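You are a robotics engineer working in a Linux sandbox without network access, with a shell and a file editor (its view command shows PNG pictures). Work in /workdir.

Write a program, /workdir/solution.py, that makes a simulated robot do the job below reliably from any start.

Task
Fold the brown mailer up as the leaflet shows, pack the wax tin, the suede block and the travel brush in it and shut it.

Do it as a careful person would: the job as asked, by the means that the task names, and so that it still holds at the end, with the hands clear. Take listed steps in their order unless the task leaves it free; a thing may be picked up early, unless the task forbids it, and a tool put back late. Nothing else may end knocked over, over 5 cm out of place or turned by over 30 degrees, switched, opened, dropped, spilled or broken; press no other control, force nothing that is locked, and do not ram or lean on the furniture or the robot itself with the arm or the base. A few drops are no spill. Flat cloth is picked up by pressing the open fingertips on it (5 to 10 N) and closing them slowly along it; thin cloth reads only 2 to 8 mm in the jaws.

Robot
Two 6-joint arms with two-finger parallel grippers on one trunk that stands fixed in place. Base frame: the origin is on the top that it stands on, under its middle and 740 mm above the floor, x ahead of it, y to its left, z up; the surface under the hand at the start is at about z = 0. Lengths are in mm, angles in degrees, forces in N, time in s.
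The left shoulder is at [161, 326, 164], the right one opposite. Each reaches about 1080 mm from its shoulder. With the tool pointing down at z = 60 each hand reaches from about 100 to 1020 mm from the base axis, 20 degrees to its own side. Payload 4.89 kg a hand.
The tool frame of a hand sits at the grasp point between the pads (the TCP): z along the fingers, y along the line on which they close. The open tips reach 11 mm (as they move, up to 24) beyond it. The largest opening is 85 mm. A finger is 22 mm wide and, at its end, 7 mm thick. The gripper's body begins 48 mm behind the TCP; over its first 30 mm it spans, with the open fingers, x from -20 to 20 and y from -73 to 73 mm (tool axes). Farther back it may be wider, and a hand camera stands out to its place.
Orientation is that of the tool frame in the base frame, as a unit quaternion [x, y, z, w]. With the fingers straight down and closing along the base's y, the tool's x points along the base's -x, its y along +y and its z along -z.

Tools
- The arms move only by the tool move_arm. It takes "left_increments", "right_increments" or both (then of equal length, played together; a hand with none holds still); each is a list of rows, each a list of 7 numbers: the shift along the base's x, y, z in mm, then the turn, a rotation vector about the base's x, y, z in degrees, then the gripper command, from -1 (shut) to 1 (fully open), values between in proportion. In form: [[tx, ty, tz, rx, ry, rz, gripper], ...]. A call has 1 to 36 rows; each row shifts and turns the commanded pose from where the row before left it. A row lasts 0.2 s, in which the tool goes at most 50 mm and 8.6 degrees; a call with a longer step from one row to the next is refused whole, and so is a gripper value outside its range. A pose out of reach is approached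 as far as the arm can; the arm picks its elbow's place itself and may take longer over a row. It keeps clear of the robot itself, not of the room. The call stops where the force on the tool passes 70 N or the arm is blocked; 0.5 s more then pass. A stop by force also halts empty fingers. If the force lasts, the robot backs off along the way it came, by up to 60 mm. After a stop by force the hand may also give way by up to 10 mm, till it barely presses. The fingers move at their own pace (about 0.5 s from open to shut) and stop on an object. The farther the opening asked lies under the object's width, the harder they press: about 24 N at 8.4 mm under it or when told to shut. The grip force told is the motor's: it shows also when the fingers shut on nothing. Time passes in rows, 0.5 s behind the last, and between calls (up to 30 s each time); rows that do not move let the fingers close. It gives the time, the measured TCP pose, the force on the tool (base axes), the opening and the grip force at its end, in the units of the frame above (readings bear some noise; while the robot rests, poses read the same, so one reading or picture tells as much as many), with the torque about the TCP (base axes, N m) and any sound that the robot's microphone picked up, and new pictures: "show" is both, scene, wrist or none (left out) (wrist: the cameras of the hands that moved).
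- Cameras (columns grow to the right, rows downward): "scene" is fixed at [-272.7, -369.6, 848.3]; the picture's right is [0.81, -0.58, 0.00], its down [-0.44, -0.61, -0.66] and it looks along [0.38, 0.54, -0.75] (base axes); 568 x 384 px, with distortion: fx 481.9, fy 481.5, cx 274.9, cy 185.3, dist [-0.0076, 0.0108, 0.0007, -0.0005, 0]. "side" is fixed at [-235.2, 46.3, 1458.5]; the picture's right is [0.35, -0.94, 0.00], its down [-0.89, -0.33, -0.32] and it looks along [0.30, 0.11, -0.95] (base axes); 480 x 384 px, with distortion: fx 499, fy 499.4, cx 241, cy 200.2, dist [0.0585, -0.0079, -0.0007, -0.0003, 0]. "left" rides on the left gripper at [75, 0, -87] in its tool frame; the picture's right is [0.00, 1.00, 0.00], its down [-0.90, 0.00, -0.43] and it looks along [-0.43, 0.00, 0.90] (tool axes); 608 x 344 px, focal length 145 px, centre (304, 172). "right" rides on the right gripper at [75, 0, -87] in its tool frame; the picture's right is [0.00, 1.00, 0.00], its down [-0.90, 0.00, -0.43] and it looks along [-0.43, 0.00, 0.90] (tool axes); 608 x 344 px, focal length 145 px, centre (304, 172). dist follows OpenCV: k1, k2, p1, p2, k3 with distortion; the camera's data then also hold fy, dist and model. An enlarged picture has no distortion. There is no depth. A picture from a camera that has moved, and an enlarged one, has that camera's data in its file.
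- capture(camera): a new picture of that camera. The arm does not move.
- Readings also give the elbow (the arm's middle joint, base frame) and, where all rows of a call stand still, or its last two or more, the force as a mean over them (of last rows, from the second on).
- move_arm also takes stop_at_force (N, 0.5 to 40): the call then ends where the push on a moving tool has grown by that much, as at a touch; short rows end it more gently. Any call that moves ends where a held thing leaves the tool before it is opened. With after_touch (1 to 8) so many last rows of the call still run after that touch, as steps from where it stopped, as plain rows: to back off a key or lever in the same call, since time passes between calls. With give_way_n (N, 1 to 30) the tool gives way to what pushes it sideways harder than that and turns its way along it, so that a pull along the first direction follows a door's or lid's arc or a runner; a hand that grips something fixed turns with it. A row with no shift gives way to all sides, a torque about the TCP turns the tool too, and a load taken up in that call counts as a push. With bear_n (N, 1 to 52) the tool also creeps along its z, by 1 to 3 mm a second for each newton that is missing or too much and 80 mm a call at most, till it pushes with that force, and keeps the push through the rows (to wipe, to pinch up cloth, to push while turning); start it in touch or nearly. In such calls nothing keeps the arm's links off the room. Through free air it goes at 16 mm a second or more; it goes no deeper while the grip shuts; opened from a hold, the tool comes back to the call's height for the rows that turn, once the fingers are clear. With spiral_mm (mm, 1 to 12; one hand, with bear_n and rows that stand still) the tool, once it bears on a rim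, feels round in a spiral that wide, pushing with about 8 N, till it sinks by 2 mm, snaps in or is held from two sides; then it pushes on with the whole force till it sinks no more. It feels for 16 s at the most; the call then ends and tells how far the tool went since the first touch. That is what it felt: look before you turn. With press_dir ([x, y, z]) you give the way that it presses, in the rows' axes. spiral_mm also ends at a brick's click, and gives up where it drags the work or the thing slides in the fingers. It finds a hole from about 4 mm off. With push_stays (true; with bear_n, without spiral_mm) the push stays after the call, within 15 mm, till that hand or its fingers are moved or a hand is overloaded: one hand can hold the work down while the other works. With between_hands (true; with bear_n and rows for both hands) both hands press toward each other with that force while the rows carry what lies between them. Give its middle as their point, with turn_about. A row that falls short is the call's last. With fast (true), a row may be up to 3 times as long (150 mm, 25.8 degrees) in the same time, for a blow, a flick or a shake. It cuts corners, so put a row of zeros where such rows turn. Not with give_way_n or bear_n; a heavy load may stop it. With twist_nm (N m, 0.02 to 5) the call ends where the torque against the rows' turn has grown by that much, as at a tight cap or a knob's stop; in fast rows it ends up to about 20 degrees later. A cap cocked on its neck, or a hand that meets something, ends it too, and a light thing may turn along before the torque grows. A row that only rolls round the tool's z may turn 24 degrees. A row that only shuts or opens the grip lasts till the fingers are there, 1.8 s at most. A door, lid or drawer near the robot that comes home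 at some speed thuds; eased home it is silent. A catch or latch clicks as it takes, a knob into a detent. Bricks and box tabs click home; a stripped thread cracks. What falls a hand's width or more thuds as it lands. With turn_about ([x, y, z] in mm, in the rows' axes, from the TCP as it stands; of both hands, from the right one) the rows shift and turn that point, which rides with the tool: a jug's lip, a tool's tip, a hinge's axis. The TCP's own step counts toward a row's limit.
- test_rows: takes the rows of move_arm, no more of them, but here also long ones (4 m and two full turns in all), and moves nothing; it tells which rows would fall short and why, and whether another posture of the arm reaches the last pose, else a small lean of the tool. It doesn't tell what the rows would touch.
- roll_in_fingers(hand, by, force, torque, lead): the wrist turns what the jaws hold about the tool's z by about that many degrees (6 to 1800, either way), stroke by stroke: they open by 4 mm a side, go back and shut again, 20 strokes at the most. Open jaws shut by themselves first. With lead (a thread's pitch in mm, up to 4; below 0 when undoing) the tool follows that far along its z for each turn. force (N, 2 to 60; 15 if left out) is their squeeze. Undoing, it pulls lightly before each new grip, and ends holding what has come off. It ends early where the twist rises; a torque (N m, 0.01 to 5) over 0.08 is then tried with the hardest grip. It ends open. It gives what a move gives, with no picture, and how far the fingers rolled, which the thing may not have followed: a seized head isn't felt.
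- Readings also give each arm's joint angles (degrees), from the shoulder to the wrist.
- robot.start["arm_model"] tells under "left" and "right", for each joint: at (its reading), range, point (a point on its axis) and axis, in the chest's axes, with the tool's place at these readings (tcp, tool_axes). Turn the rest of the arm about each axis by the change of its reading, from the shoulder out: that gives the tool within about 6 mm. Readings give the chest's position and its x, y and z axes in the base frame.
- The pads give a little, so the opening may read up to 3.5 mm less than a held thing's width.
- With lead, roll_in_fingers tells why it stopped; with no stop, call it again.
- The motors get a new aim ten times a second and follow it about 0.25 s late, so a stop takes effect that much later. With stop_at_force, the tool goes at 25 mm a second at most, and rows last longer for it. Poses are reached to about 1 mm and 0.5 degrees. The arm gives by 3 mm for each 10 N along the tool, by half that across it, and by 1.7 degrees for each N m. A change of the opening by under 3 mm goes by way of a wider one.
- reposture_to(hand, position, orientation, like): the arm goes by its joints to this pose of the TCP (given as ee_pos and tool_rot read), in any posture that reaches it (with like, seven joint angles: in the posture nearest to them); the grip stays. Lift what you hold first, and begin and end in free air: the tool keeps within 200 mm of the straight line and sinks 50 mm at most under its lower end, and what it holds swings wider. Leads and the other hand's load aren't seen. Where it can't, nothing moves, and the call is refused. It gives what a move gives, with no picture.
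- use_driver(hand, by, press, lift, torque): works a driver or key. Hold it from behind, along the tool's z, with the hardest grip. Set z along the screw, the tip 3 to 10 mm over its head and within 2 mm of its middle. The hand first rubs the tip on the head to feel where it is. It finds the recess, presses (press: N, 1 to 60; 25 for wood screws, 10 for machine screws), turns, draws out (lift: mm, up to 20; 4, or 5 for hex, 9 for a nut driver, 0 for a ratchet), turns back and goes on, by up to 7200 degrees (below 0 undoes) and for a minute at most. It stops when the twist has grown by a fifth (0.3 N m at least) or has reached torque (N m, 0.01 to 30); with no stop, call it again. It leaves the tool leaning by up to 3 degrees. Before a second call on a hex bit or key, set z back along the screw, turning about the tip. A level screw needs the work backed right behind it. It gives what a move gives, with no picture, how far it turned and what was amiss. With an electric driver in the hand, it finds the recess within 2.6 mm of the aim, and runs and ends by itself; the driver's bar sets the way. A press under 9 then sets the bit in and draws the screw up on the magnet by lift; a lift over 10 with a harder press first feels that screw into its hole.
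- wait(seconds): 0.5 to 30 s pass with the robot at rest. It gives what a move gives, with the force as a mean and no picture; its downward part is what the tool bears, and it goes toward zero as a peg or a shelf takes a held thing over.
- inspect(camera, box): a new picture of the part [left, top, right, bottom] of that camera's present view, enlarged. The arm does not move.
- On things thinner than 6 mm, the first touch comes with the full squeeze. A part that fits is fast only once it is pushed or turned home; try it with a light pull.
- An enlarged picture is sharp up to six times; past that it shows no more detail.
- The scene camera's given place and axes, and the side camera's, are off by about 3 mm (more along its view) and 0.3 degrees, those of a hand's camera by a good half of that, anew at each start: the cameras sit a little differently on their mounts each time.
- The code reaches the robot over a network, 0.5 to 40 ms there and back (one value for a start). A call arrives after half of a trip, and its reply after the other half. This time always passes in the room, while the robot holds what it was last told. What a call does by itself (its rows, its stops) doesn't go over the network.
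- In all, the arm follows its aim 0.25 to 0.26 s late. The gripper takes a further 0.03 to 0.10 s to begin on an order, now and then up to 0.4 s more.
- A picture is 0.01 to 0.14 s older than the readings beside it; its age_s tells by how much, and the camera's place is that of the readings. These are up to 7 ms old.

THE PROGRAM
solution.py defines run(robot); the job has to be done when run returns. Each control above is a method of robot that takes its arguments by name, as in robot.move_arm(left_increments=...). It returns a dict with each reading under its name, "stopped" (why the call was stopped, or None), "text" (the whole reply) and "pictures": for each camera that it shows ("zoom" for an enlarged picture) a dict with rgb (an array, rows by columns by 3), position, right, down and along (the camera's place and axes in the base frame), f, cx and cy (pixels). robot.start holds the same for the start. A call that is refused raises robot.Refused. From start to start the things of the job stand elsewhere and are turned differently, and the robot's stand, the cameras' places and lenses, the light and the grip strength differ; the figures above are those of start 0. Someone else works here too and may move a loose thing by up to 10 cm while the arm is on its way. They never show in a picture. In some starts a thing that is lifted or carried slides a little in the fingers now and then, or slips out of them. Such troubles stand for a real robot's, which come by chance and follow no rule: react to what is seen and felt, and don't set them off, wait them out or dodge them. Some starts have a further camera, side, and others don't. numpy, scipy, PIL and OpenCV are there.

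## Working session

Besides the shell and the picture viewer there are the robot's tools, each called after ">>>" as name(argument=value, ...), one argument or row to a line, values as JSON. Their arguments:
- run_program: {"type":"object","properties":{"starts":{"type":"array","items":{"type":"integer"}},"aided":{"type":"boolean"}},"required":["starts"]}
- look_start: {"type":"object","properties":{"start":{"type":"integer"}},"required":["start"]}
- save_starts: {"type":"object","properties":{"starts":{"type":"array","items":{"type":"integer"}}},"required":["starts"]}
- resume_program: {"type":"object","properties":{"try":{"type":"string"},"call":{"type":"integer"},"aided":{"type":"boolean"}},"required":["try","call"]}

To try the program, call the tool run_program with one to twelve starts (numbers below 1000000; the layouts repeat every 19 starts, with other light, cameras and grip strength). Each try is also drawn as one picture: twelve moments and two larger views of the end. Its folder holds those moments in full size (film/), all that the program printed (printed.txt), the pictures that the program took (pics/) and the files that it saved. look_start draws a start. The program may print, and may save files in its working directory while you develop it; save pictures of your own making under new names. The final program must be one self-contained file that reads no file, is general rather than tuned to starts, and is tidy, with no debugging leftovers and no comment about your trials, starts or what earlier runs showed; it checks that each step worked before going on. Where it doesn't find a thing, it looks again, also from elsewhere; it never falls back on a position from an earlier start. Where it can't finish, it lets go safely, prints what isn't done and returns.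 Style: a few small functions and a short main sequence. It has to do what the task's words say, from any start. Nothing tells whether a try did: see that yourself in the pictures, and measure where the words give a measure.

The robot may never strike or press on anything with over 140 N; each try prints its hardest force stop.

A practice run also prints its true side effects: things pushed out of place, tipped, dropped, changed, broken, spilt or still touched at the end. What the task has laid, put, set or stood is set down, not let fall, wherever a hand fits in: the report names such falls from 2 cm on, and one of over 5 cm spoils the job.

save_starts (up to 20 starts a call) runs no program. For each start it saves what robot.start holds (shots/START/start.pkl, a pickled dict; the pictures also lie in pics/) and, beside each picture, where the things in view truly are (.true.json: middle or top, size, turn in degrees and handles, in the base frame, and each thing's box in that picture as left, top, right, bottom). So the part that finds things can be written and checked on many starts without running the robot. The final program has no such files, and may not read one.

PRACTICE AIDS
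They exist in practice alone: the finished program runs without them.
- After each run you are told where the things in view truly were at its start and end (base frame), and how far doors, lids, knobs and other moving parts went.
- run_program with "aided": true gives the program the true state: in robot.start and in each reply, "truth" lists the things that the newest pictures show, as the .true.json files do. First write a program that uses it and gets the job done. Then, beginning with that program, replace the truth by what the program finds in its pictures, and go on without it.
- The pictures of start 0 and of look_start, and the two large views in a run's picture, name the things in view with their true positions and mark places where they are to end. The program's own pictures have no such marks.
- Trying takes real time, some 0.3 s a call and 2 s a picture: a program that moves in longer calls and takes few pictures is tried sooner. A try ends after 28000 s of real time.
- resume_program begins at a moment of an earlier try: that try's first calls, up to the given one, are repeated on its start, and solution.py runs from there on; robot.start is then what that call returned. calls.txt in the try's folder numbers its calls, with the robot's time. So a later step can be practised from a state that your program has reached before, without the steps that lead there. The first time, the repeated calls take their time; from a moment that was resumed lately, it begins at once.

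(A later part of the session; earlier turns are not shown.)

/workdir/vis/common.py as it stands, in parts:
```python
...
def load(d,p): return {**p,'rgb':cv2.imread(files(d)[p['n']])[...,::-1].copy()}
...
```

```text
truly, at the start (base frame, mm): brown mailer middle [132.0, 63.0, 1.0], turned -86.0 degrees; wax tin middle [81.0, -286.0, 9.0], turned -180.0 degrees; brown mailer inside top [136.0, 63.0, 2.0], turned -86.0 degrees; suede block middle [24.0, 269.0, 8.0], turned 140.0 degrees; travel brush middle [289.0, -278.0, 11.0], turned 122.0 degrees; mailer leaflet middle [493.0, 354.0, 133.0], turned -77.0 degrees; brown mailer tuck flap middle [365.0, 80.0, 1.0], turned to -0.0 degrees (shut 90.0, open 0.0); brown mailer lid middle [290.0, 74.0, 1.0], turned to -0.0 degrees (shut 90.0, open 0.0); brown mailer left lid wing middle [283.0, 175.0, 1.0], turned to 0.0 degrees (shut 90.0, open 0.0); brown mailer right lid wing middle [297.0, -26.0, 1.0], turned to 0.0 degrees (shut 90.0, open 0.0)
truly, at the end (base frame, mm): brown mailer middle [242.0, -23.0, 1.0], turned -91.0 degrees; brown mailer inside top [246.0, -23.0, 2.0], turned -91.0 degrees; suede block middle [268.0, -33.0, 10.0], turned 90.0 degrees; travel brush middle [248.0, 21.0, 16.0], turned -5.0 degrees; brown mailer left wall top middle [242.0, 61.0, 63.0], turned to 86.0 degrees (shut 90.0, open 0.0); brown mailer right wall top middle [241.0, -107.0, 63.0], turned to 85.1 degrees (shut 90.0, open 0.0); brown mailer left back ear middle [269.0, 60.0, 30.0], turned to 89.4 degrees (shut 90.0, open 0.0); brown mailer left lid wing middle [242.0, 53.0, 39.0], turned to 92.5 degrees (shut 90.0, open 0.0); brown mailer right back ear middle [268.0, -107.0, 30.0], turned to 89.4 degrees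 (shut 90.0, open 0.0); brown mailer left outer wall middle [242.0, 63.0, 32.0], turned to 89.6 degrees (shut 90.0, open 0.0); brown mailer left inner wall middle [242.0, 58.0, 33.0], turned to 93.3 degrees (shut 90.0, open 0.0); brown mailer right lid wing middle [241.0, -100.0, 39.0], turned to 92.9 degrees (shut 90.0, open 0.0); brown mailer right outer wall middle [241.0, -109.0, 32.0], turned to 89.6 degrees (shut 90.0, open 0.0); brown mailer right inner wall middle [241.0, -104.0, 33.0], turned to 94.3 degrees (shut 90.0, open 0.0); brown mailer left front ear middle [215.0, 61.0, 31.0], turned to 89.4 degrees (shut 90.0, open 0.0); brown mailer right front ear middle [213.0, -107.0, 31.0], turned to 89.4 degrees (shut 90.0, open 0.0)
truly, parts that move: brown mailer tuck flap turns from 90 (shut) to 0 (open) degrees: -0 at the start, -0 to 109.1 on the way, 89.1 at the end; brown mailer lid turns from 90 (shut) to 0 (open) degrees: -0 at the start, -70.8 to 90.5 on the way, 90.5 at the end; brown mailer left lid wing turns from 90 (shut) to 0 (open) degrees: 0 at the start, 0 to 172 on the way, 92.5 at the end; brown mailer right lid wing turns from 90 (shut) to 0 (open) degrees: 0 at the start, 0 to 172 on the way, 92.9 at the end; brown mailer left back ear turns from 90 (shut) to 0 (open) degrees: 0 at the start, -20.9 to 146.6 on the way, 89.4 at the end; brown mailer back wall turns from 90 (shut) to 0 (open) degrees: -0 at the start, -0.1 to 146.9 on the way, 91.2 at the end; brown mailer right back ear turns from 90 (shut) to 0 (open) degrees: 0 at the start, -20.9 to 145.3 on the way, 89.4 at the end; brown mailer right inner wall turns from 90 (shut) to 0 (open) degrees: -0 at the start, -0.1 to 125.5 on the way, 94.3 at the end
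The mailer is folded, packed and shut.

start 2016: the program ran to its end; ended at 601 s after 326 calls; force stops 0; side effects: none; picture: runs/068_start2016/film.png
truly, at the start (base frame, mm): brown mailer middle [178.0, -49.0, 1.0], turned -85.0 degrees; wax tin middle [40.0, -263.0, 9.0], turned -80.0 degrees; brown mailer inside top [182.0, -48.0, 2.0], turned -85.0 degrees; suede block middle [199.0, 252.0, 8.0], turned -19.0 degrees; travel brush middle [308.0, -275.0, 11.0], turned 135.0 degrees; brown mailer tuck flap middle [410.0, -28.0, 1.0], turned to -0.0 degrees (shut 90.0, open 0.0); brown mailer lid middle [336.0, -35.0, 1.0], turned to -0.0 degrees (shut 90.0, open 0.0); brown mailer left lid wing middle [327.0, 65.0, 1.0], turned to 0.0 degrees (shut 90.0, open 0.0); brown mailer right lid wing middle [345.0, -135.0, 1.0], turned to 0.0 degrees (shut 90.0, open 0.0); brown mailer back wall middle [258.0, -42.0, 1.0], turned to -0.0 degrees (shut 90.0, open 0.0); brown mailer left back ear middle [247.0, 62.0, 1.0], turned to 0.0 degrees (shut 90.0, open 0.0); brown mailer right back ear middle [265.0, -146.0, 1.0], turned to 0.0 degrees (shut 90.0, open 0.0); brown mailer left outer wall middle [168.0, 68.0, 1.0], turned to -0.0 degrees (shut 90.0, open 0.0); brown mailer left wall top middle [165.0, 101.0, 1.0], turned to -0.0 degrees (shut 90.0, open 0.0); brown mailer left inner wall middle [162.0, 133.0, 1.0], turned to -0.0 degrees (shut 90.0, open 0.0); brown mailer right outer wall middle [189.0, -165.0, 1.0], turned to -0.0 degrees (shut 90.0, open 0.0)
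truly, at the end (base frame, mm): brown mailer middle [252.0, -21.0, 1.0], turned -88.0 degrees; wax tin middle [239.0, -51.0, 11.0], turned 21.0 degrees; brown mailer inside top [256.0, -21.0, 2.0], turned -88.0 degrees; brown mailer right wall top middle [255.0, -105.0, 63.0], turned to 84.6 degrees (shut 90.0, open 0.0); brown mailer left wall top middle [248.0, 63.0, 63.0], turned to 85.9 degrees (shut 90.0, open 0.0); brown mailer right back ear middle [282.0, -103.0, 30.0], turned to 89.4 degrees (shut 90.0, open 0.0); brown mailer right lid wing middle [255.0, -97.0, 40.0], turned to 92.3 degrees (shut 90.0, open 0.0); brown mailer left back ear middle [276.0, 64.0, 30.0], turned to 89.4 degrees (shut 90.0, open 0.0); brown mailer left lid wing middle [250.0, 55.0, 40.0], turned to 92.8 degrees (shut 90.0, open 0.0); brown mailer right outer wall middle [255.0, -107.0, 32.0], turned to 89.6 degrees (shut 90.0, open 0.0); brown mailer right inner wall middle [255.0, -102.0, 33.0], turned to 94.7 degrees (shut 90.0, open 0.0); brown mailer left outer wall middle [248.0, 65.0, 32.0], turned to 89.6 degrees (shut 90.0, open 0.0); brown mailer left inner wall middle [248.0, 60.0, 33.0], turned to 93.4 degrees (shut 90.0, open 0.0); brown mailer right front ear middle [226.0, -106.0, 31.0], turned to 89.4 degrees (shut 90.0, open 0.0); brown mailer lid middle [253.0, -21.0, 63.0], turned to 90.2 degrees (shut 90.0, open 0.0); brown mailer back wall middle [300.0, -19.0, 32.0], turned to 89.9 degrees (shut 90.0, open 0.0)
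truly, parts that move: brown mailer tuck flap turns from 90 (shut) to 0 (open) degrees: -0 at the start, -0 to 112.5 on the way, 89.1 at the end; brown mailer lid turns from 90 (shut) to 0 (open) degrees: -0 at the start, -74 to 90.3 on the way, 90.2 at the end; brown mailer left lid wing turns from 90 (shut) to 0 (open) degrees: 0 at the start, 0 to 172 on the way, 92.8 at the end; brown mailer right lid wing turns from 90 (shut) to 0 (open) degrees: 0 at the start, 0 to 172 on the way, 92.3 at the end; brown mailer back wall turns from 90 (shut) to 0 (open) degrees: -0 at the start, -0.1 to 148.7 on the way, 89.9 at the end; brown mailer left back ear turns from 90 (shut) to 0 (open) degrees: 0 at the start, -26.3 to 144.6 on the way, 89.4 at the end; brown mailer right back ear turns from 90 (shut) to 0 (open) degrees: 0 at the start, -26.3 to 148.7 on the way, 89.4 at the end; brown mailer left outer wall turns from 90 (shut) to 0 (open) degrees: -0 at the start, -0 to 90.4 on the way, 89.6 at the end
The mailer is folded, packed and shut.

start 2017: the program ran to its end; ended at 657 s after 348 calls; force stops 0; side effects: none; picture: runs/068_start2017/film.png
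truly, at the start (base frame, mm): brown mailer middle [203.0, 14.0, 1.0], turned -86.0 degrees; wax tin middle [69.0, -250.0, 9.0], turned -54.0 degrees; brown mailer inside top [207.0, 14.0, 2.0], turned -86.0 degrees; suede block middle [81.0, 182.0, 8.0], turned 167.0 degrees; travel brush middle [217.0, -138.0, 13.0], turned 168.0 degrees; brown mailer tuck flap middle [436.0, 30.0, 1.0], turned to -0.0 degrees (shut 90.0, open 0.0); brown mailer left lid wing middle [354.0, 125.0, 1.0], turned to 0.0 degrees (shut 90.0, open 0.0); mailer leaflet middle [514.0, 441.0, 133.0], turned -81.0 degrees; brown mailer lid middle [361.0, 24.0, 1.0], turned to -0.0 degrees (shut 90.0, open 0.0); brown mailer right lid wing middle [368.0, -76.0, 1.0], turned to 0.0 degrees (shut 90.0, open 0.0); brown mailer left back ear middle [274.0, 123.0, 1.0], turned to 0.0 degrees (shut 90.0, open 0.0); brown mailer back wall middle [283.0, 19.0, 1.0], turned to -0.0 degrees (shut 90.0, open 0.0); brown mailer right back ear middle [288.0, -85.0, 1.0], turned to 0.0 degrees (shut 90.0, open 0.0); brown mailer right inner wall middle [215.0, -169.0, 1.0], turned to 0.0 degrees (shut 90.0, open 0.0)
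truly, at the end (base frame, mm): brown mailer middle [248.0, -15.0, 1.0], turned -91.0 degrees; brown mailer inside top [252.0, -15.0, 2.0], turned -91.0 degrees; suede block middle [280.0, -28.0, 10.0], turned -91.0 degrees; travel brush middle [255.0, 19.0, 13.0], turned -178.0 degrees; brown mailer left wall top middle [249.0, 69.0, 63.0], turned to 85.2 degrees (shut 90.0, open 0.0); brown mailer right wall top middle [248.0, -98.0, 63.0], turned to 83.1 degrees (shut 90.0, open 0.0); brown mailer left back ear middle [277.0, 69.0, 31.0], turned to 89.4 degrees (shut 90.0, open 0.0); brown mailer left lid wing middle [252.0, 62.0, 38.0], turned to 92.4 degrees (shut 90.0, open 0.0); brown mailer right back ear middle [275.0, -98.0, 31.0], turned to 89.4 degrees (shut 90.0, open 0.0); brown mailer left outer wall middle [249.0, 71.0, 32.0], turned to 89.6 degrees (shut 90.0, open 0.0); brown mailer left inner wall middle [249.0, 66.0, 33.0], turned to 94.1 degrees (shut 90.0, open 0.0); brown mailer right lid wing middle [250.0, -91.0, 38.0], turned to 91.9 degrees (shut 90.0, open 0.0); brown mailer right outer wall middle [247.0, -101.0, 32.0], turned to 89.6 degrees (shut 90.0, open 0.0); brown mailer right inner wall middle [248.0, -95.0, 33.0], turned to 96.2 degrees (shut 90.0, open 0.0); brown mailer left front ear middle [221.0, 69.0, 31.0], turned to 89.4 degrees (shut 90.0, open 0.0); brown mailer right front ear middle [219.0, -98.0, 31.0], turned to 89.4 degrees (shut 90.0, open 0.0)
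truly, parts that move: brown mailer tuck flap turns from 90 (shut) to 0 (open) degrees: -0 at the start, -0 to 108.5 on the way, 86 at the end; brown mailer left lid wing turns from 90 (shut) to 0 (open) degrees: 0 at the start, 0 to 172 on the way, 92.4 at the end; brown mailer lid turns from 90 (shut) to 0 (open) degrees: -0 at the start, -74.7 to 93.6 on the way, 93.4 at the end; brown mailer right lid wing turns from 90 (shut) to 0 (open) degrees: 0 at the start, 0 to 172 on the way, 91.9 at the end; brown mailer left back ear turns from 90 (shut) to 0 (open) degrees: 0 at the start, -25.8 to 148 on the way, 89.4 at the end; brown mailer back wall turns from 90 (shut) to 0 (open) degrees: -0 at the start, -0.1 to 148.5 on the way, 89.1 at the end; brown mailer right back ear turns from 90 (shut) to 0 (open) degrees: 0 at the start, -25.8 to 146.9 on the way, 89.4 at the end; brown mailer right inner wall turns from 90 (shut) to 0 (open) degrees: 0 at the start, 0 to 125.7 on the way, 96.2 at the end
The mailer is folded, packed and shut.

start 2018: the program ran to its end; ended at 564 s after 303 calls; force stops 0; side effects: none; picture: runs/068_start2018/film.png
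truly, at the start (base frame, mm): brown mailer middle [142.0, 94.0, 1.0], turned -98.0 degrees; wax tin middle [285.0, -159.0, 9.0], turned -108.0 degrees; brown mailer inside top [146.0, 93.0, 2.0], turned -98.0 degrees; suede block middle [294.0, 257.0, 8.0], turned -54.0 degrees; travel brush middle [129.0, -193.0, 11.0], turned 142.0 degrees; mailer leaflet middle [487.0, 505.0, 133.0], turned -83.0 degrees; brown mailer tuck flap middle [373.0, 61.0, 1.0], turned to -0.0 degrees (shut 90.0, open 0.0); brown mailer right lid wing middle [285.0, -28.0, 1.0], turned to 0.0 degrees (shut 90.0, open 0.0); brown mailer lid middle [299.0, 72.0, 1.0], turned to -0.0 degrees (shut 90.0, open 0.0); brown mailer left lid wing middle [313.0, 171.0, 1.0], turned to 0.0 degrees (shut 90.0, open 0.0)
truly, at the end (base frame, mm): brown mailer middle [247.0, -16.0, 1.0], turned -92.0 degrees; suede block middle [277.0, -32.0, 10.0], turned -92.0 degrees; brown mailer left wall top middle [250.0, 68.0, 63.0], turned to 85.7 degrees (shut 90.0, open 0.0); brown mailer right wall top middle [243.0, -99.0, 63.0], turned to 84.8 degrees (shut 90.0, open 0.0); brown mailer left back ear middle [277.0, 67.0, 30.0], turned to 89.4 degrees (shut 90.0, open 0.0); brown mailer left lid wing middle [251.0, 60.0, 39.0], turned to 93.3 degrees (shut 90.0, open 0.0); brown mailer right lid wing middle [246.0, -92.0, 39.0], turned to 92.3 degrees (shut 90.0, open 0.0); brown mailer left outer wall middle [250.0, 70.0, 32.0], turned to 89.6 degrees (shut 90.0, open 0.0); brown mailer left inner wall middle [250.0, 65.0, 33.0], turned to 93.7 degrees (shut 90.0, open 0.0); brown mailer right outer wall middle [243.0, -102.0, 32.0], turned to 89.6 degrees (shut 90.0, open 0.0); brown mailer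 right inner wall middle [244.0, -96.0, 33.0], turned to 94.5 degrees (shut 90.0, open 0.0); brown mailer left front ear middle [221.0, 69.0, 31.0], turned to 89.4 degrees (shut 90.0, open 0.0); brown mailer right front ear middle [215.0, -98.0, 31.0], turned to 89.4 degrees (shut 90.0, open 0.0); brown mailer lid middle [248.0, -16.0, 62.0], turned to 92.3 degrees (shut 90.0, open 0.0); brown mailer back wall middle [295.0, -17.0, 32.0], turned to 89.4 degrees (shut 90.0, open 0.0); brown mailer front wall middle [197.0, -14.0, 32.0], turned to 87.9 degrees (shut 90.0, open 0.0)
truly, parts that move: brown mailer tuck flap turns from 90 (shut) to 0 (open) degrees: -0 at the start, -0 to 109.5 on the way, 87.1 at the end; brown mailer right lid wing turns from 90 (shut) to 0 (open) degrees: 0 at the start, 0 to 172 on the way, 92.3 at the end; brown mailer lid turns from 90 (shut) to 0 (open) degrees: -0 at the start, -74.9 to 92.4 on the way, 92.3 at the end; brown mailer left lid wing turns from 90 (shut) to 0 (open) degrees: 0 at the start, 0 to 172 on the way, 93.3 at the end; brown mailer left back ear turns from 90 (shut) to 0 (open) degrees: 0 at the start, -26.7 to 148.2 on the way, 89.4 at the end; brown mailer back wall turns from 90 (shut) to 0 (open) degrees: -0 at the start, -0.1 to 148.8 on the way, 89.4 at the end; brown mailer left outer wall turns from 90 (shut) to 0 (open) degrees: -0 at the start, -0 to 90.4 on the way, 89.6 at the end; brown mailer right back ear turns from 90 (shut) to 0 (open) degrees: 0 at the start, -26.7 to 146.4 on the way, 89.4 at the end
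The mailer is folded, packed and shut.

start 2019: the program ran to its end; ended at 622 s after 343 calls; force stops 0; side effects: none; picture: runs/068_start2019/film.png
truly, at the start (base frame, mm): brown mailer middle [108.0, 169.0, 1.0], turned -99.0 degrees; wax tin middle [139.0, -119.0, 9.0], turned 87.0 degrees; brown mailer inside top [112.0, 168.0, 2.0], turned -99.0 degrees; suede block middle [280.0, 325.0, 8.0], turned 92.0 degrees; travel brush middle [302.0, -36.0, 11.0], turned -74.0 degrees; mailer leaflet middle [477.0, 597.0, 133.0], turned -73.0 degrees; brown mailer tuck flap middle [338.0, 131.0, 1.0], turned to -0.0 degrees (shut 90.0, open 0.0); brown mailer right lid wing middle [248.0, 44.0, 1.0], turned to 0.0 degrees (shut 90.0, open 0.0); brown mailer lid middle [264.0, 143.0, 1.0], turned to -0.0 degrees (shut 90.0, open 0.0); brown mailer left lid wing middle [281.0, 242.0, 1.0], turned to 0.0 degrees (shut 90.0, open 0.0); brown mailer right back ear middle [168.0, 53.0, 1.0], turned to 0.0 degrees (shut 90.0, open 0.0); brown mailer back wall middle [187.0, 156.0, 1.0], turned to -0.0 degrees (shut 90.0, open 0.0); brown mailer left back ear middle [202.0, 259.0, 1.0], turned to 0.0 degrees (shut 90.0, open 0.0)
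truly, at the end (base frame, mm): brown mailer middle [243.0, -18.0, 1.0], turned -91.0 degrees; wax tin middle [229.0, -56.0, 11.0], turned -7.0 degrees; brown mailer inside top [247.0, -18.0, 2.0], turned -91.0 degrees; suede block middle [275.0, -33.0, 10.0], turned 89.0 degrees; travel brush middle [248.0, 15.0, 13.0], turned -3.0 degrees; brown mailer left wall top middle [245.0, 65.0, 63.0], turned to 85.4 degrees (shut 90.0, open 0.0); brown mailer right wall top middle [241.0, -102.0, 63.0], turned to 84.4 degrees (shut 90.0, open 0.0); brown mailer left back ear middle [273.0, 65.0, 31.0], turned to 89.4 degrees (shut 90.0, open 0.0); brown mailer right back ear middle [268.0, -103.0, 31.0], turned to 89.4 degrees (shut 90.0, open 0.0); brown mailer left lid wing middle [247.0, 58.0, 38.0], turned to 92.8 degrees (shut 90.0, open 0.0); brown mailer right lid wing middle [243.0, -95.0, 38.0], turned to 92.4 degrees (shut 90.0, open 0.0); brown mailer left outer wall middle [245.0, 68.0, 32.0], turned to 89.6 degrees (shut 90.0, open 0.0); brown mailer left inner wall middle [245.0, 63.0, 33.0], turned to 93.9 degrees (shut 90.0, open 0.0); brown mailer right outer wall middle [241.0, -104.0, 32.0], turned to 89.6 degrees (shut 90.0, open 0.0); brown mailer right inner wall middle [241.0, -99.0, 33.0], turned to 94.9 degrees (shut 90.0, open 0.0); brown mailer left front ear middle [216.0, 66.0, 31.0], turned to 89.4 degrees (shut 90.0, open 0.0)
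truly, parts that move: brown mailer tuck flap turns from 90 (shut) to 0 (open) degrees: -0 at the start, -0 to 111.6 on the way, 86.1 at the end; brown mailer right lid wing turns from 90 (shut) to 0 (open) degrees: 0 at the start, 0 to 172 on the way, 92.4 at the end; brown mailer lid turns from 90 (shut) to 0 (open) degrees: -0 at the start, -74.2 to 93.3 on the way, 93.2 at the end; brown mailer left lid wing turns from 90 (shut) to 0 (open) degrees: 0 at the start, 0 to 172 on the way, 92.8 at the end; brown mailer right back ear turns from 90 (shut) to 0 (open) degrees: 0 at the start, -27.7 to 147.3 on the way, 89.4 at the end; brown mailer back wall turns from 90 (shut) to 0 (open) degrees: -0 at the start, -0.1 to 149.2 on the way, 89.1 at the end; brown mailer left back ear turns from 90 (shut) to 0 (open) degrees: 0 at the start, -27.7 to 149.6 on the way, 89.4 at the end; brown mailer left outer wall turns from 90 (shut) to 0 (open) degrees: -0 at the start, -0 to 90.4 on the way, 89.6 at the end
The mailer is folded, packed and shut.

start 2020: the program ran to its end; ended at 575 s after 311 calls; force stops 0; side effects: none; picture: runs/068_start2020/film.png
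truly, at the start (base frame, mm): brown mailer middle [163.0, -5.0, 1.0], turned -83.0 degrees; wax tin middle [376.0, -193.0, 9.0], turned -117.0 degrees; brown mailer inside top [167.0, -5.0, 2.0], turned -83.0 degrees; suede block middle [61.0, 273.0, 8.0], turned -143.0 degrees; travel brush middle [38.0, -258.0, 11.0], turned -72.0 degrees; brown mailer tuck flap middle [395.0, 24.0, 1.0], turned to -0.0 degrees (shut 90.0, open 0.0); brown mailer lid middle [320.0, 14.0, 1.0], turned to -0.0 degrees (shut 90.0, open 0.0); brown mailer left lid wing middle [308.0, 114.0, 1.0], turned to 0.0 degrees (shut 90.0, open 0.0); brown mailer right lid wing middle [333.0, -85.0, 1.0], turned to 0.0 degrees (shut 90.0, open 0.0)
truly, at the end (base frame, mm): brown mailer middle [242.0, -20.0, 1.0], turned -89.0 degrees; wax tin middle [227.0, -48.0, 11.0], turned 148.0 degrees; brown mailer inside top [246.0, -20.0, 2.0], turned -89.0 degrees; suede block middle [273.0, -35.0, 10.0], turned 92.0 degrees; travel brush middle [244.0, 10.0, 13.0], turned -179.0 degrees; brown mailer left wall top middle [240.0, 63.0, 63.0], turned to 88.6 degrees (shut 90.0, open 0.0); brown mailer right wall top middle [243.0, -104.0, 63.0], turned to 85.6 degrees (shut 90.0, open 0.0); brown mailer right back ear middle [271.0, -103.0, 31.0], turned to 89.4 degrees (shut 90.0, open 0.0); brown mailer left back ear middle [268.0, 64.0, 31.0], turned to 89.4 degrees (shut 90.0, open 0.0); brown mailer left lid wing middle [243.0, 56.0, 39.0], turned to 92.5 degrees (shut 90.0, open 0.0); brown mailer right lid wing middle [246.0, -97.0, 38.0], turned to 92.3 degrees (shut 90.0, open 0.0); brown mailer left outer wall middle [240.0, 66.0, 32.0], turned to 89.5 degrees (shut 90.0, open 0.0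); brown mailer right outer wall middle [243.0, -106.0, 32.0], turned to 89.6 degrees (shut 90.0, open 0.0); brown mailer left inner wall middle [240.0, 60.0, 33.0], turned to 90.7 degrees (shut 90.0, open 0.0); brown mailer right inner wall middle [243.0, -101.0, 33.0], turned to 93.7 degrees (shut 90.0, open 0.0); brown mailer left front ear middle [211.0, 63.0, 31.0], turned to 89.4 degrees (shut 90.0, open 0.0)
truly, parts that move: brown mailer tuck flap turns from 90 (shut) to 0 (open) degrees: -0 at the start, -0 to 109 on the way, 86.2 at the end; brown mailer lid turns from 90 (shut) to 0 (open) degrees: -0 at the start, -75.4 to 93.2 on the way, 93.2 at the end; brown mailer left lid wing turns from 90 (shut) to 0 (open) degrees: 0 at the start, 0 to 172 on the way, 92.5 at the end; brown mailer right lid wing turns from 90 (shut) to 0 (open) degrees: 0 at the start, 0 to 172 on the way, 92.3 at the end; brown mailer right back ear turns from 90 (shut) to 0 (open) degrees: 0 at the start, -27.7 to 149.8 on the way, 89.4 at the end; brown mailer left back ear turns from 90 (shut) to 0 (open) degrees: 0 at the start, -27.7 to 144.1 on the way, 89.4 at the end; brown mailer right wall top turns from 90 (shut) to 0 (open) degrees: -0 at the start, -0 to 88.3 on the way, 85.6 at the end; brown mailer right inner wall turns from 90 (shut) to 0 (open) degrees: -0 at the start, -0 to 125.6 on the way, 93.7 at the end
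The mailer is folded, packed and shut.

start 2021: the program ran to its end; ended at 597 s after 320 calls; force stops 0; side effects: none; picture: runs/068_start2021/film.png
truly, at the start (base frame, mm): brown mailer middle [145.0, 49.0, 1.0], turned -99.0 degrees; wax tin middle [158.0, -215.0, 9.0], turned 175.0 degrees; brown mailer inside top [149.0, 48.0, 2.0], turned -99.0 degrees; suede block middle [83.0, 279.0, 8.0], turned 0.0 degrees; travel brush middle [4.0, -167.0, 11.0], turned 9.0 degrees; mailer leaflet middle [500.0, 378.0, 133.0], turned -103.0 degrees; brown mailer left lid wing middle [318.0, 123.0, 1.0], turned to 0.0 degrees (shut 90.0, open 0.0); brown mailer tuck flap middle [375.0, 12.0, 1.0], turned to -0.0 degrees (shut 90.0, open 0.0); brown mailer right lid wing middle [286.0, -75.0, 1.0], turned to 0.0 degrees (shut 90.0, open 0.0); brown mailer left back ear middle [239.0, 140.0, 1.0], turned to 0.0 degrees (shut 90.0, open 0.0); brown mailer lid middle [301.0, 24.0, 1.0], turned to -0.0 degrees (shut 90.0, open 0.0)
truly, at the end (base frame, mm): brown mailer middle [254.0, -19.0, 1.0], turned -85.0 degrees; wax tin middle [243.0, -39.0, 11.0], turned -91.0 degrees; brown mailer inside top [258.0, -19.0, 2.0], turned -85.0 degrees; suede block middle [287.0, -31.0, 10.0], turned -86.0 degrees; travel brush middle [252.0, 14.0, 13.0], turned 4.0 degrees; brown mailer left wall top middle [247.0, 65.0, 63.0], turned to 85.1 degrees (shut 90.0, open 0.0); brown mailer right wall top middle [260.0, -102.0, 63.0], turned to 83.6 degrees (shut 90.0, open 0.0); brown mailer left back ear middle [274.0, 67.0, 30.0], turned to 89.4 degrees (shut 90.0, open 0.0); brown mailer right back ear middle [288.0, -100.0, 30.0], turned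 to 89.4 degrees (shut 90.0, open 0.0); brown mailer left lid wing middle [249.0, 57.0, 38.0], turned to 92.9 degrees (shut 90.0, open 0.0); brown mailer right lid wing middle [262.0, -95.0, 38.0], turned to 92.5 degrees (shut 90.0, open 0.0); brown mailer left outer wall middle [247.0, 67.0, 32.0], turned to 89.6 degrees (shut 90.0, open 0.0); brown mailer left inner wall middle [247.0, 62.0, 33.0], turned to 94.3 degrees (shut 90.0, open 0.0); brown mailer right outer wall middle [261.0, -105.0, 32.0], turned to 89.6 degrees (shut 90.0, open 0.0); brown mailer right inner wall middle [260.0, -100.0, 33.0], turned to 95.7 degrees (shut 90.0, open 0.0); brown mailer left front ear middle [218.0, 62.0, 31.0], turned to 89.4 degrees (shut 90.0, open 0.0)
truly, parts that move: brown mailer left lid wing turns from 90 (shut) to 0 (open) degrees: 0 at the start, 0 to 172 on the way, 92.9 at the end; brown mailer tuck flap turns from 90 (shut) to 0 (open) degrees: -0 at the start, -0 to 109.8 on the way, 86.9 at the end; brown mailer right lid wing turns from 90 (shut) to 0 (open) degrees: 0 at the start, 0 to 172 on the way, 92.5 at the end; brown mailer left back ear turns from 90 (shut) to 0 (open) degrees: 0 at the start, -27.7 to 150.4 on the way, 89.4 at the end; brown mailer lid turns from 90 (shut) to 0 (open) degrees: -0 at the start, -75.3 to 92.5 on the way, 92.5 at the end; brown mailer right back ear turns from 90 (shut) to 0 (open) degrees: 0 at the start, -27.7 to 148.8 on the way, 89.4 at the end; brown mailer left outer wall turns from 90 (shut) to 0 (open) degrees: -0 at the start, -0 to 90.4 on the way, 89.6 at the end; brown mailer left wall top turns from 90 (shut) to 0 (open) degrees: -0 at the start, -0 to 88 on the way, 85.1 at the end
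The mailer is folded, packed and shut.

start 2022: the program ran to its end; ended at 658 s after 358 calls; force stops 1, the hardest at 70 N; side effects: none; picture: runs/068_start2022/film.png
truly, at the start (base frame, mm): brown mailer middle [98.0, -184.0, 1.0], turned -65.0 degrees; wax tin middle [195.0, -340.0, 11.0], turned -7.0 degrees; brown mailer inside top [101.0, -182.0, 2.0], turned -65.0 degrees; suede block middle [241.0, 96.0, 8.0], turned 160.0 degrees; travel brush middle [358.0, -335.0, 11.0], turned 175.0 degrees; brown mailer tuck flap middle [310.0, -87.0, 1.0], turned to -0.0 degrees (shut 90.0, open 0.0); mailer leaflet middle [521.0, 217.0, 133.0], turned -77.0 degrees; brown mailer right inner wall middle [174.0, -350.0, 1.0], turned to 0.0 degrees (shut 90.0, open 0.0); brown mailer right wall top middle [161.0, -320.0, 1.0], turned to -0.0 degrees (shut 90.0, open 0.0); brown mailer lid middle [241.0, -118.0, 1.0], turned to -0.0 degrees (shut 90.0, open 0.0); brown mailer right lid wing middle [284.0, -209.0, 1.0], turned to 0.0 degrees (shut 90.0, open 0.0); brown mailer right back ear middle [212.0, -246.0, 1.0], turned to 0.0 degrees (shut 90.0, open 0.0); brown mailer right outer wall middle [147.0, -290.0, 1.0], turned to -0.0 degrees (shut 90.0, open 0.0); brown mailer left lid wing middle [200.0, -26.0, 1.0], turned to 0.0 degrees (shut 90.0, open 0.0); brown mailer back wall middle [170.0, -151.0, 1.0], turned to 0.0 degrees (shut 90.0, open 0.0); brown mailer right front ear middle [71.0, -311.0, 1.0], turned to -0.0 degrees (shut 90.0, open 0.0)
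truly, at the end (base frame, mm): brown mailer middle [224.0, -24.0, 1.0], turned -94.0 degrees; wax tin middle [206.0, -51.0, 11.0], turned 139.0 degrees; brown mailer inside top [228.0, -25.0, 2.0], turned -94.0 degrees; suede block middle [250.0, -41.0, 10.0], turned 85.0 degrees; travel brush middle [228.0, 5.0, 13.0], turned 176.0 degrees; brown mailer left wall top middle [230.0, 59.0, 63.0], turned to 86.5 degrees (shut 90.0, open 0.0); brown mailer right wall top middle [217.0, -108.0, 63.0], turned to 84.9 degrees (shut 90.0, open 0.0); brown mailer right back ear middle [244.0, -110.0, 30.0], turned to 89.4 degrees (shut 90.0, open 0.0); brown mailer right lid wing middle [218.0, -100.0, 38.0], turned to 93.1 degrees (shut 90.0, open 0.0); brown mailer left lid wing middle [230.0, 52.0, 38.0], turned to 92.4 degrees (shut 90.0, open 0.0); brown mailer right outer wall middle [217.0, -110.0, 32.0], turned to 89.6 degrees (shut 90.0, open 0.0); brown mailer left outer wall middle [230.0, 61.0, 32.0], turned to 89.6 degrees (shut 90.0, open 0.0); brown mailer right inner wall middle [218.0, -105.0, 33.0], turned to 94.4 degrees (shut 90.0, open 0.0); brown mailer left inner wall middle [230.0, 56.0, 33.0], turned to 92.8 degrees (shut 90.0, open 0.0); brown mailer left front ear middle [202.0, 61.0, 31.0], turned to 89.4 degrees (shut 90.0, open 0.0); brown mailer right front ear middle [190.0, -106.0, 31.0], turned to 89.4 degrees (shut 90.0, open 0.0)
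truly, parts that move: brown mailer tuck flap turns from 90 (shut) to 0 (open) degrees: -0 at the start, -0 to 111.1 on the way, 88.4 at the end; brown mailer right inner wall turns from 90 (shut) to 0 (open) degrees: 0 at the start, 0 to 124.7 on the way, 94.4 at the end; brown mailer right wall top turns from 90 (shut) to 0 (open) degrees: -0 at the start, -0.1 to 88.2 on the way, 84.9 at the end; brown mailer lid turns from 90 (shut) to 0 (open) degrees: -0 at the start, -77.5 to 91.3 on the way, 91.2 at the end; brown mailer right lid wing turns from 90 (shut) to 0 (open) degrees: 0 at the start, 0 to 172 on the way, 93.1 at the end; brown mailer right back ear turns from 90 (shut) to 0 (open) degrees: 0 at the start, -27.7 to 147.1 on the way, 89.4 at the end; brown mailer right outer wall turns from 90 (shut) to 0 (open) degrees: -0 at the start, -0 to 90.4 on the way, 89.6 at the end; brown mailer left lid wing turns from 90 (shut) to 0 (open) degrees: 0 at the start, 0 to 172 on the way, 92.4 at the end
The mailer is folded, packed and shut.

start 2023: the program ran to its end; ended at 630 s after 326 calls; force stops 0; side effects: none; picture: runs/068_start2023/film.png
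truly, at the start (base frame, mm): brown mailer middle [154.0, -21.0, 1.0], turned -60.0 degrees; wax tin middle [171.0, -174.0, 11.0], turned 70.0 degrees; brown mailer inside top [157.0, -19.0, 2.0], turned -60.0 degrees; suede block middle [160.0, 335.0, 8.0], turned -14.0 degrees; travel brush middle [172.0, -293.0, 11.0], turned 63.0 degrees; brown mailer tuck flap middle [355.0, 97.0, 1.0], turned to -0.0 degrees (shut 90.0, open 0.0); mailer leaflet middle [487.0, 422.0, 133.0], turned -104.0 degrees; brown mailer right lid wing middle [341.0, -27.0, 1.0], turned to 0.0 degrees (shut 90.0, open 0.0); brown mailer lid middle [290.0, 59.0, 1.0], turned to -0.0 degrees (shut 90.0, open 0.0); brown mailer left lid wing middle [239.0, 146.0, 1.0], turned to 0.0 degrees (shut 90.0, open 0.0); brown mailer right back ear middle [274.0, -72.0, 1.0], turned to 0.0 degrees (shut 90.0, open 0.0); brown mailer back wall middle [222.0, 19.0, 1.0], turned to -0.0 degrees (shut 90.0, open 0.0); brown mailer left back ear middle [168.0, 109.0, 1.0], turned to 0.0 degrees (shut 90.0, open 0.0)
truly, at the end (base frame, mm): brown mailer middle [246.0, -16.0, 1.0], turned -91.0 degrees; wax tin middle [233.0, -43.0, 11.0], turned 82.0 degrees; brown mailer inside top [250.0, -16.0, 2.0], turned -91.0 degrees; suede block middle [276.0, -30.0, 10.0], turned 90.0 degrees; travel brush middle [251.0, 15.0, 13.0], turned -1.0 degrees; brown mailer left wall top middle [247.0, 67.0, 63.0], turned to 86.0 degrees (shut 90.0, open 0.0); brown mailer right wall top middle [245.0, -100.0, 63.0], turned to 84.9 degrees (shut 90.0, open 0.0); brown mailer left back ear middle [275.0, 67.0, 31.0], turned to 89.4 degrees (shut 90.0, open 0.0); brown mailer right back ear middle [273.0,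 -100.0, 31.0], turned to 89.4 degrees (shut 90.0, open 0.0); brown mailer left lid wing middle [250.0, 60.0, 39.0], turned to 92.9 degrees (shut 90.0, open 0.0); brown mailer right lid wing middle [248.0, -93.0, 39.0], turned to 92.7 degrees (shut 90.0, open 0.0); brown mailer left outer wall middle [247.0, 70.0, 32.0], turned to 89.6 degrees (shut 90.0, open 0.0); brown mailer left inner wall middle [247.0, 65.0, 33.0], turned to 93.3 degrees (shut 90.0, open 0.0); brown mailer right outer wall middle [245.0, -102.0, 32.0], turned to 89.6 degrees (shut 90.0, open 0.0); brown mailer right inner wall middle [245.0, -97.0, 33.0], turned to 94.4 degrees (shut 90.0, open 0.0); brown mailer left front ear middle [218.0, 68.0, 31.0], turned to 89.4 degrees (shut 90.0, open 0.0)
truly, parts that move: brown mailer tuck flap turns from 90 (shut) to 0 (open) degrees: -0 at the start, -0 to 109.5 on the way, 86.8 at the end; brown mailer right lid wing turns from 90 (shut) to 0 (open) degrees: 0 at the start, 0 to 172 on the way, 92.7 at the end; brown mailer lid turns from 90 (shut) to 0 (open) degrees: -0 at the start, -75.2 to 92.6 on the way, 92.6 at the end; brown mailer left lid wing turns from 90 (shut) to 0 (open) degrees: 0 at the start, 0 to 172 on the way, 92.9 at the end; brown mailer right back ear turns from 90 (shut) to 0 (open) degrees: 0 at the start, -27.7 to 148.7 on the way, 89.4 at the end; brown mailer back wall turns from 90 (shut) to 0 (open) degrees: -0 at the start, -0.1 to 149.9 on the way, 89 at the end; brown mailer left back ear turns from 90 (shut) to 0 (open) degrees: 0 at the start, -27.7 to 149.7 on the way, 89.4 at the end; brown mailer right inner wall turns from 90 (shut) to 0 (open) degrees: 0 at the start, -0.1 to 125.7 on the way, 94.4 at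 the end
The mailer is folded, packed and shut.
```

```bash
cd /workdir; for s in 2012 2015 2016 2017 2018; do echo $s; ls runs/068_start$s runs/068_start$s/film | tr '\n' ' '; ls runs/068_start$s/pics | wc -l; done; head -5 runs/068_start2015/calls.txt; grep -n -i "stop\|left the\|thud" runs/068_start20*/calls.txt | grep -v stop_at_force | cut -c1-220 | head -30
```

```text
2012
runs/068_start2012: calls.txt film film.png pics printed.txt solution.py  runs/068_start2012/film: 00_0s.png 01_37s.png 02_59s.png 03_96s.png 04_126s.png 05_158s.png 06_194s.png 07_243s.png 08_304s.png 09_381s.png 10_450s.png 11_548s.png 164
2015
runs/068_start2015: calls.txt film film.png pics printed.txt solution.py  runs/068_start2015/film: 00_0s.png 01_33s.png 02_71s.png 03_100s.png 04_131s.png 05_169s.png 06_226s.png 07_282s.png 08_356s.png 09_447s.png 10_582s.png 11_686s.png 220
2016
runs/068_start2016: calls.txt film film.png pics printed.txt solution.py  runs/068_start2016/film: 00_0s.png 01_28s.png 02_61s.png 03_92s.png 04_126s.png 05_164s.png 06_196s.png 07_253s.png 08_314s.png 09_399s.png 10_496s.png 11_601s.png 186
2017
runs/068_start2017: calls.txt film film.png pics printed.txt solution.py  runs/068_start2017/film: 00_0s.png 01_31s.png 02_66s.png 03_92s.png 04_129s.png 05_167s.png 06_221s.png 07_289s.png 08_364s.png 09_431s.png 10_536s.png 11_657s.png 202
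2018
runs/068_start2018: calls.txt film film.png pics printed.txt solution.py  runs/068_start2018/film: 00_0s.png 01_30s.png 02_63s.png 03_95s.png 04_122s.png 05_155s.png 06_185s.png 07_240s.png 08_301s.png 09_376s.png 10_468s.png 11_564s.png 176
1 3.7 s move_arm
2 3.7 s capture
3 3.7 s capture
4 5.7 s move_arm
5 5.7 s capture
```

View /workdir/runs/068_start2015/film.png

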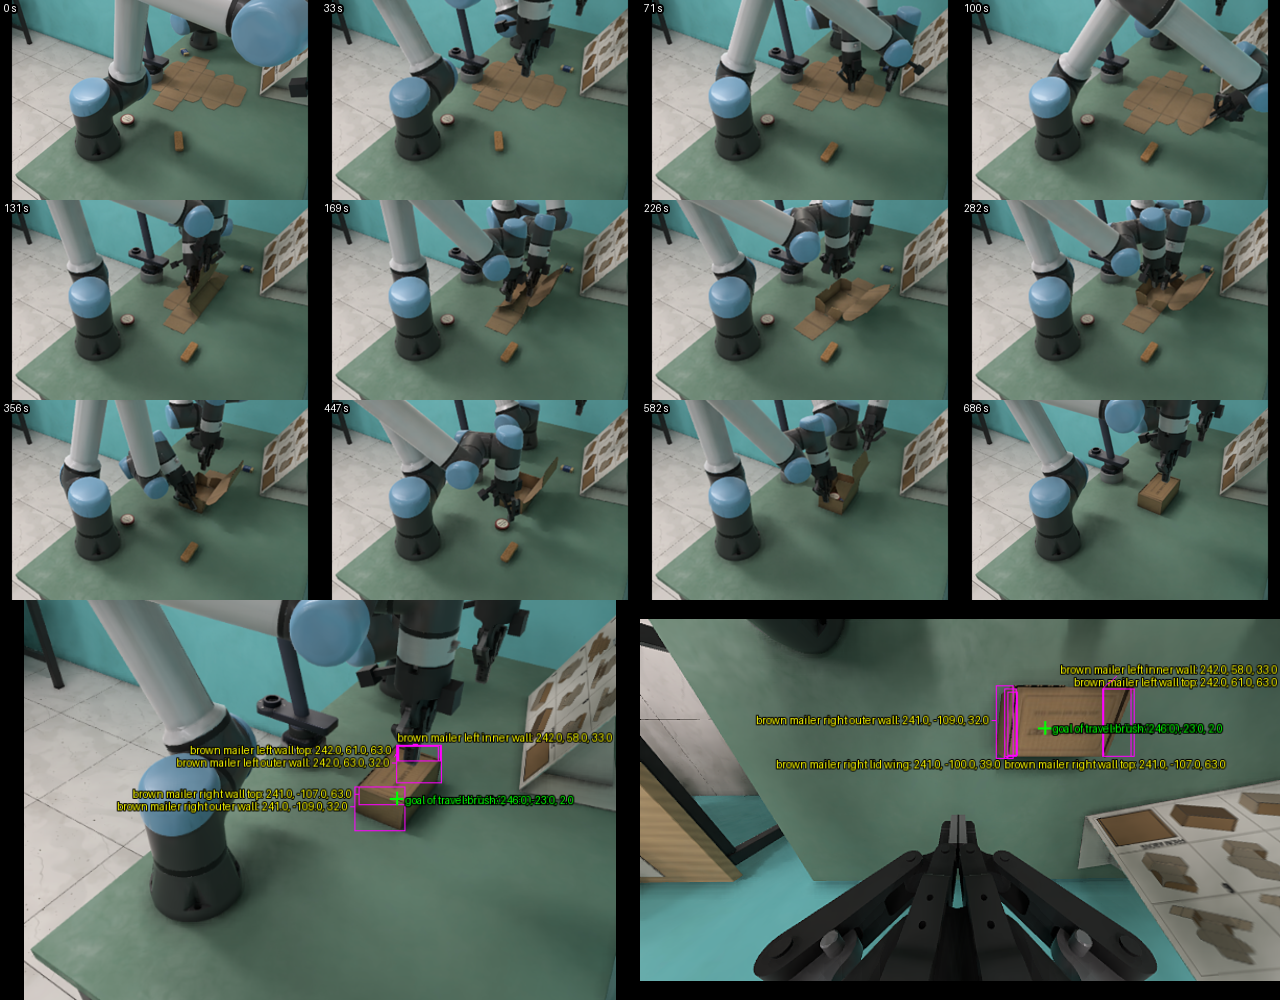

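```bash
cd /workdir && ls runs/068_start2015/pics | grep png | tail -50 | tr '\n' ' '; echo; ls runs/068_start2016/pics | grep png | tail -40 | tr '\n' ' '; echo; cat runs/068_start2016/pics/$(ls runs/068_start2016/pics | grep json | tail -1); sed -n '/^def pack_item/,/^# ----/p' solution.py
```

```text
266_left.png 267_right.png 280_left.png 281_right.png 286_right.png 288_right.png 295_right.png 296_left.png 299_right.png 301_right.png 309_right.png 310_left.png 314_left.png 316_left.png 327_left.png 328_right.png 332_right.png 334_right.png 345_right.png 346_left.png 349_left.png 350_right.png 352_left.png 353_right.png 356_left.png 358_left.png 359_right.png 361_left.png 362_right.png 365_left.png 367_left.png 368_right.png 370_left.png 371_right.png 375_left.png 376_right.png 385_left.png 386_right.png 396_left.png 397_right.png 404_left.png 405_right.png 408_left.png 409_right.png 413_left.png 414_right.png 424_left.png 425_right.png 435_left.png 436_right.png 
209_right.png 216_left.png 217_right.png 232_left.png 233_right.png 239_right.png 241_right.png 249_right.png 250_left.png 253_right.png 255_right.png 263_right.png 264_left.png 268_left.png 270_left.png 279_left.png 280_right.png 283_right.png 285_right.png 289_right.png 291_right.png 293_right.png 302_right.png 303_left.png 306_left.png 307_right.png 317_left.png 318_right.png 328_left.png 329_right.png 336_left.png 337_right.png 340_left.png 341_right.png 345_left.png 346_right.png 356_left.png 357_right.png 367_left.png 368_right.png 
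{"position": [263.6, -177.0, 325.9], "right": [-0.0476, 0.9988, 0.0046], "down": [0.8997, 0.0408, 0.4345], "along": [0.4339, 0.0248, -0.9006], "f": 145.4, "cx": 304.0, "cy": 172.0, "age_s": 0.019}def pack_item(arms, eyes, name):
    handle(arms, eyes, name, packing)
    for _ in range(2):
        if not clear_of_flaps(eyes, name):
            transfer(arms, eyes, name, *repacking(eyes, name))
            handle(arms, eyes, name, packing)


# ---- Shutting the lid ----
```

```bash
cd /workdir && cat > exp/packed.py <<'E'
import sys,glob,json,os,cv2,numpy as np
run=sys.argv[1]; back=int(sys.argv[2]) if len(sys.argv)>2 else 15
tiles=[]
for d in sorted(glob.glob(f'runs/{run}_start*')):
    ps=sorted(glob.glob(d+'/pics/*.png'))
    for p in (ps[-back-1],ps[-back]):
        c=json.load(open(p[:-4]+'.json')); im=cv2.imread(p)
        v=np.array([c['right'],c['down'],c['along']])@(np.array([250,-20,20])-c['position'])
        u=v[:2]/v[2]*c['f']+(c['cx'],c['cy']); r=int(120*c['f']/v[2])
        t=cv2.resize(cv2.getRectSubPix(im,(2*r,2*r),tuple(map(float,u))),(230,230),interpolation=cv2.INTER_CUBIC)
        t=np.clip(t*1.5,0,255).astype(np.uint8)
        cv2.putText(t,d[-4:]+' '+os.path.basename(p)[:-4],(2,14),0,0.5,(0,255,255),1); tiles.append(t)
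while len(tiles)%6: tiles.append(tiles[0]*0)
cv2.imwrite(f'/tmp/packed_{run}.png',np.vstack([np.hstack(tiles[i:i+6]) for i in range(0,len(tiles),6)]))
E
python3 exp/packed.py 068
```

```text
(no output)
```

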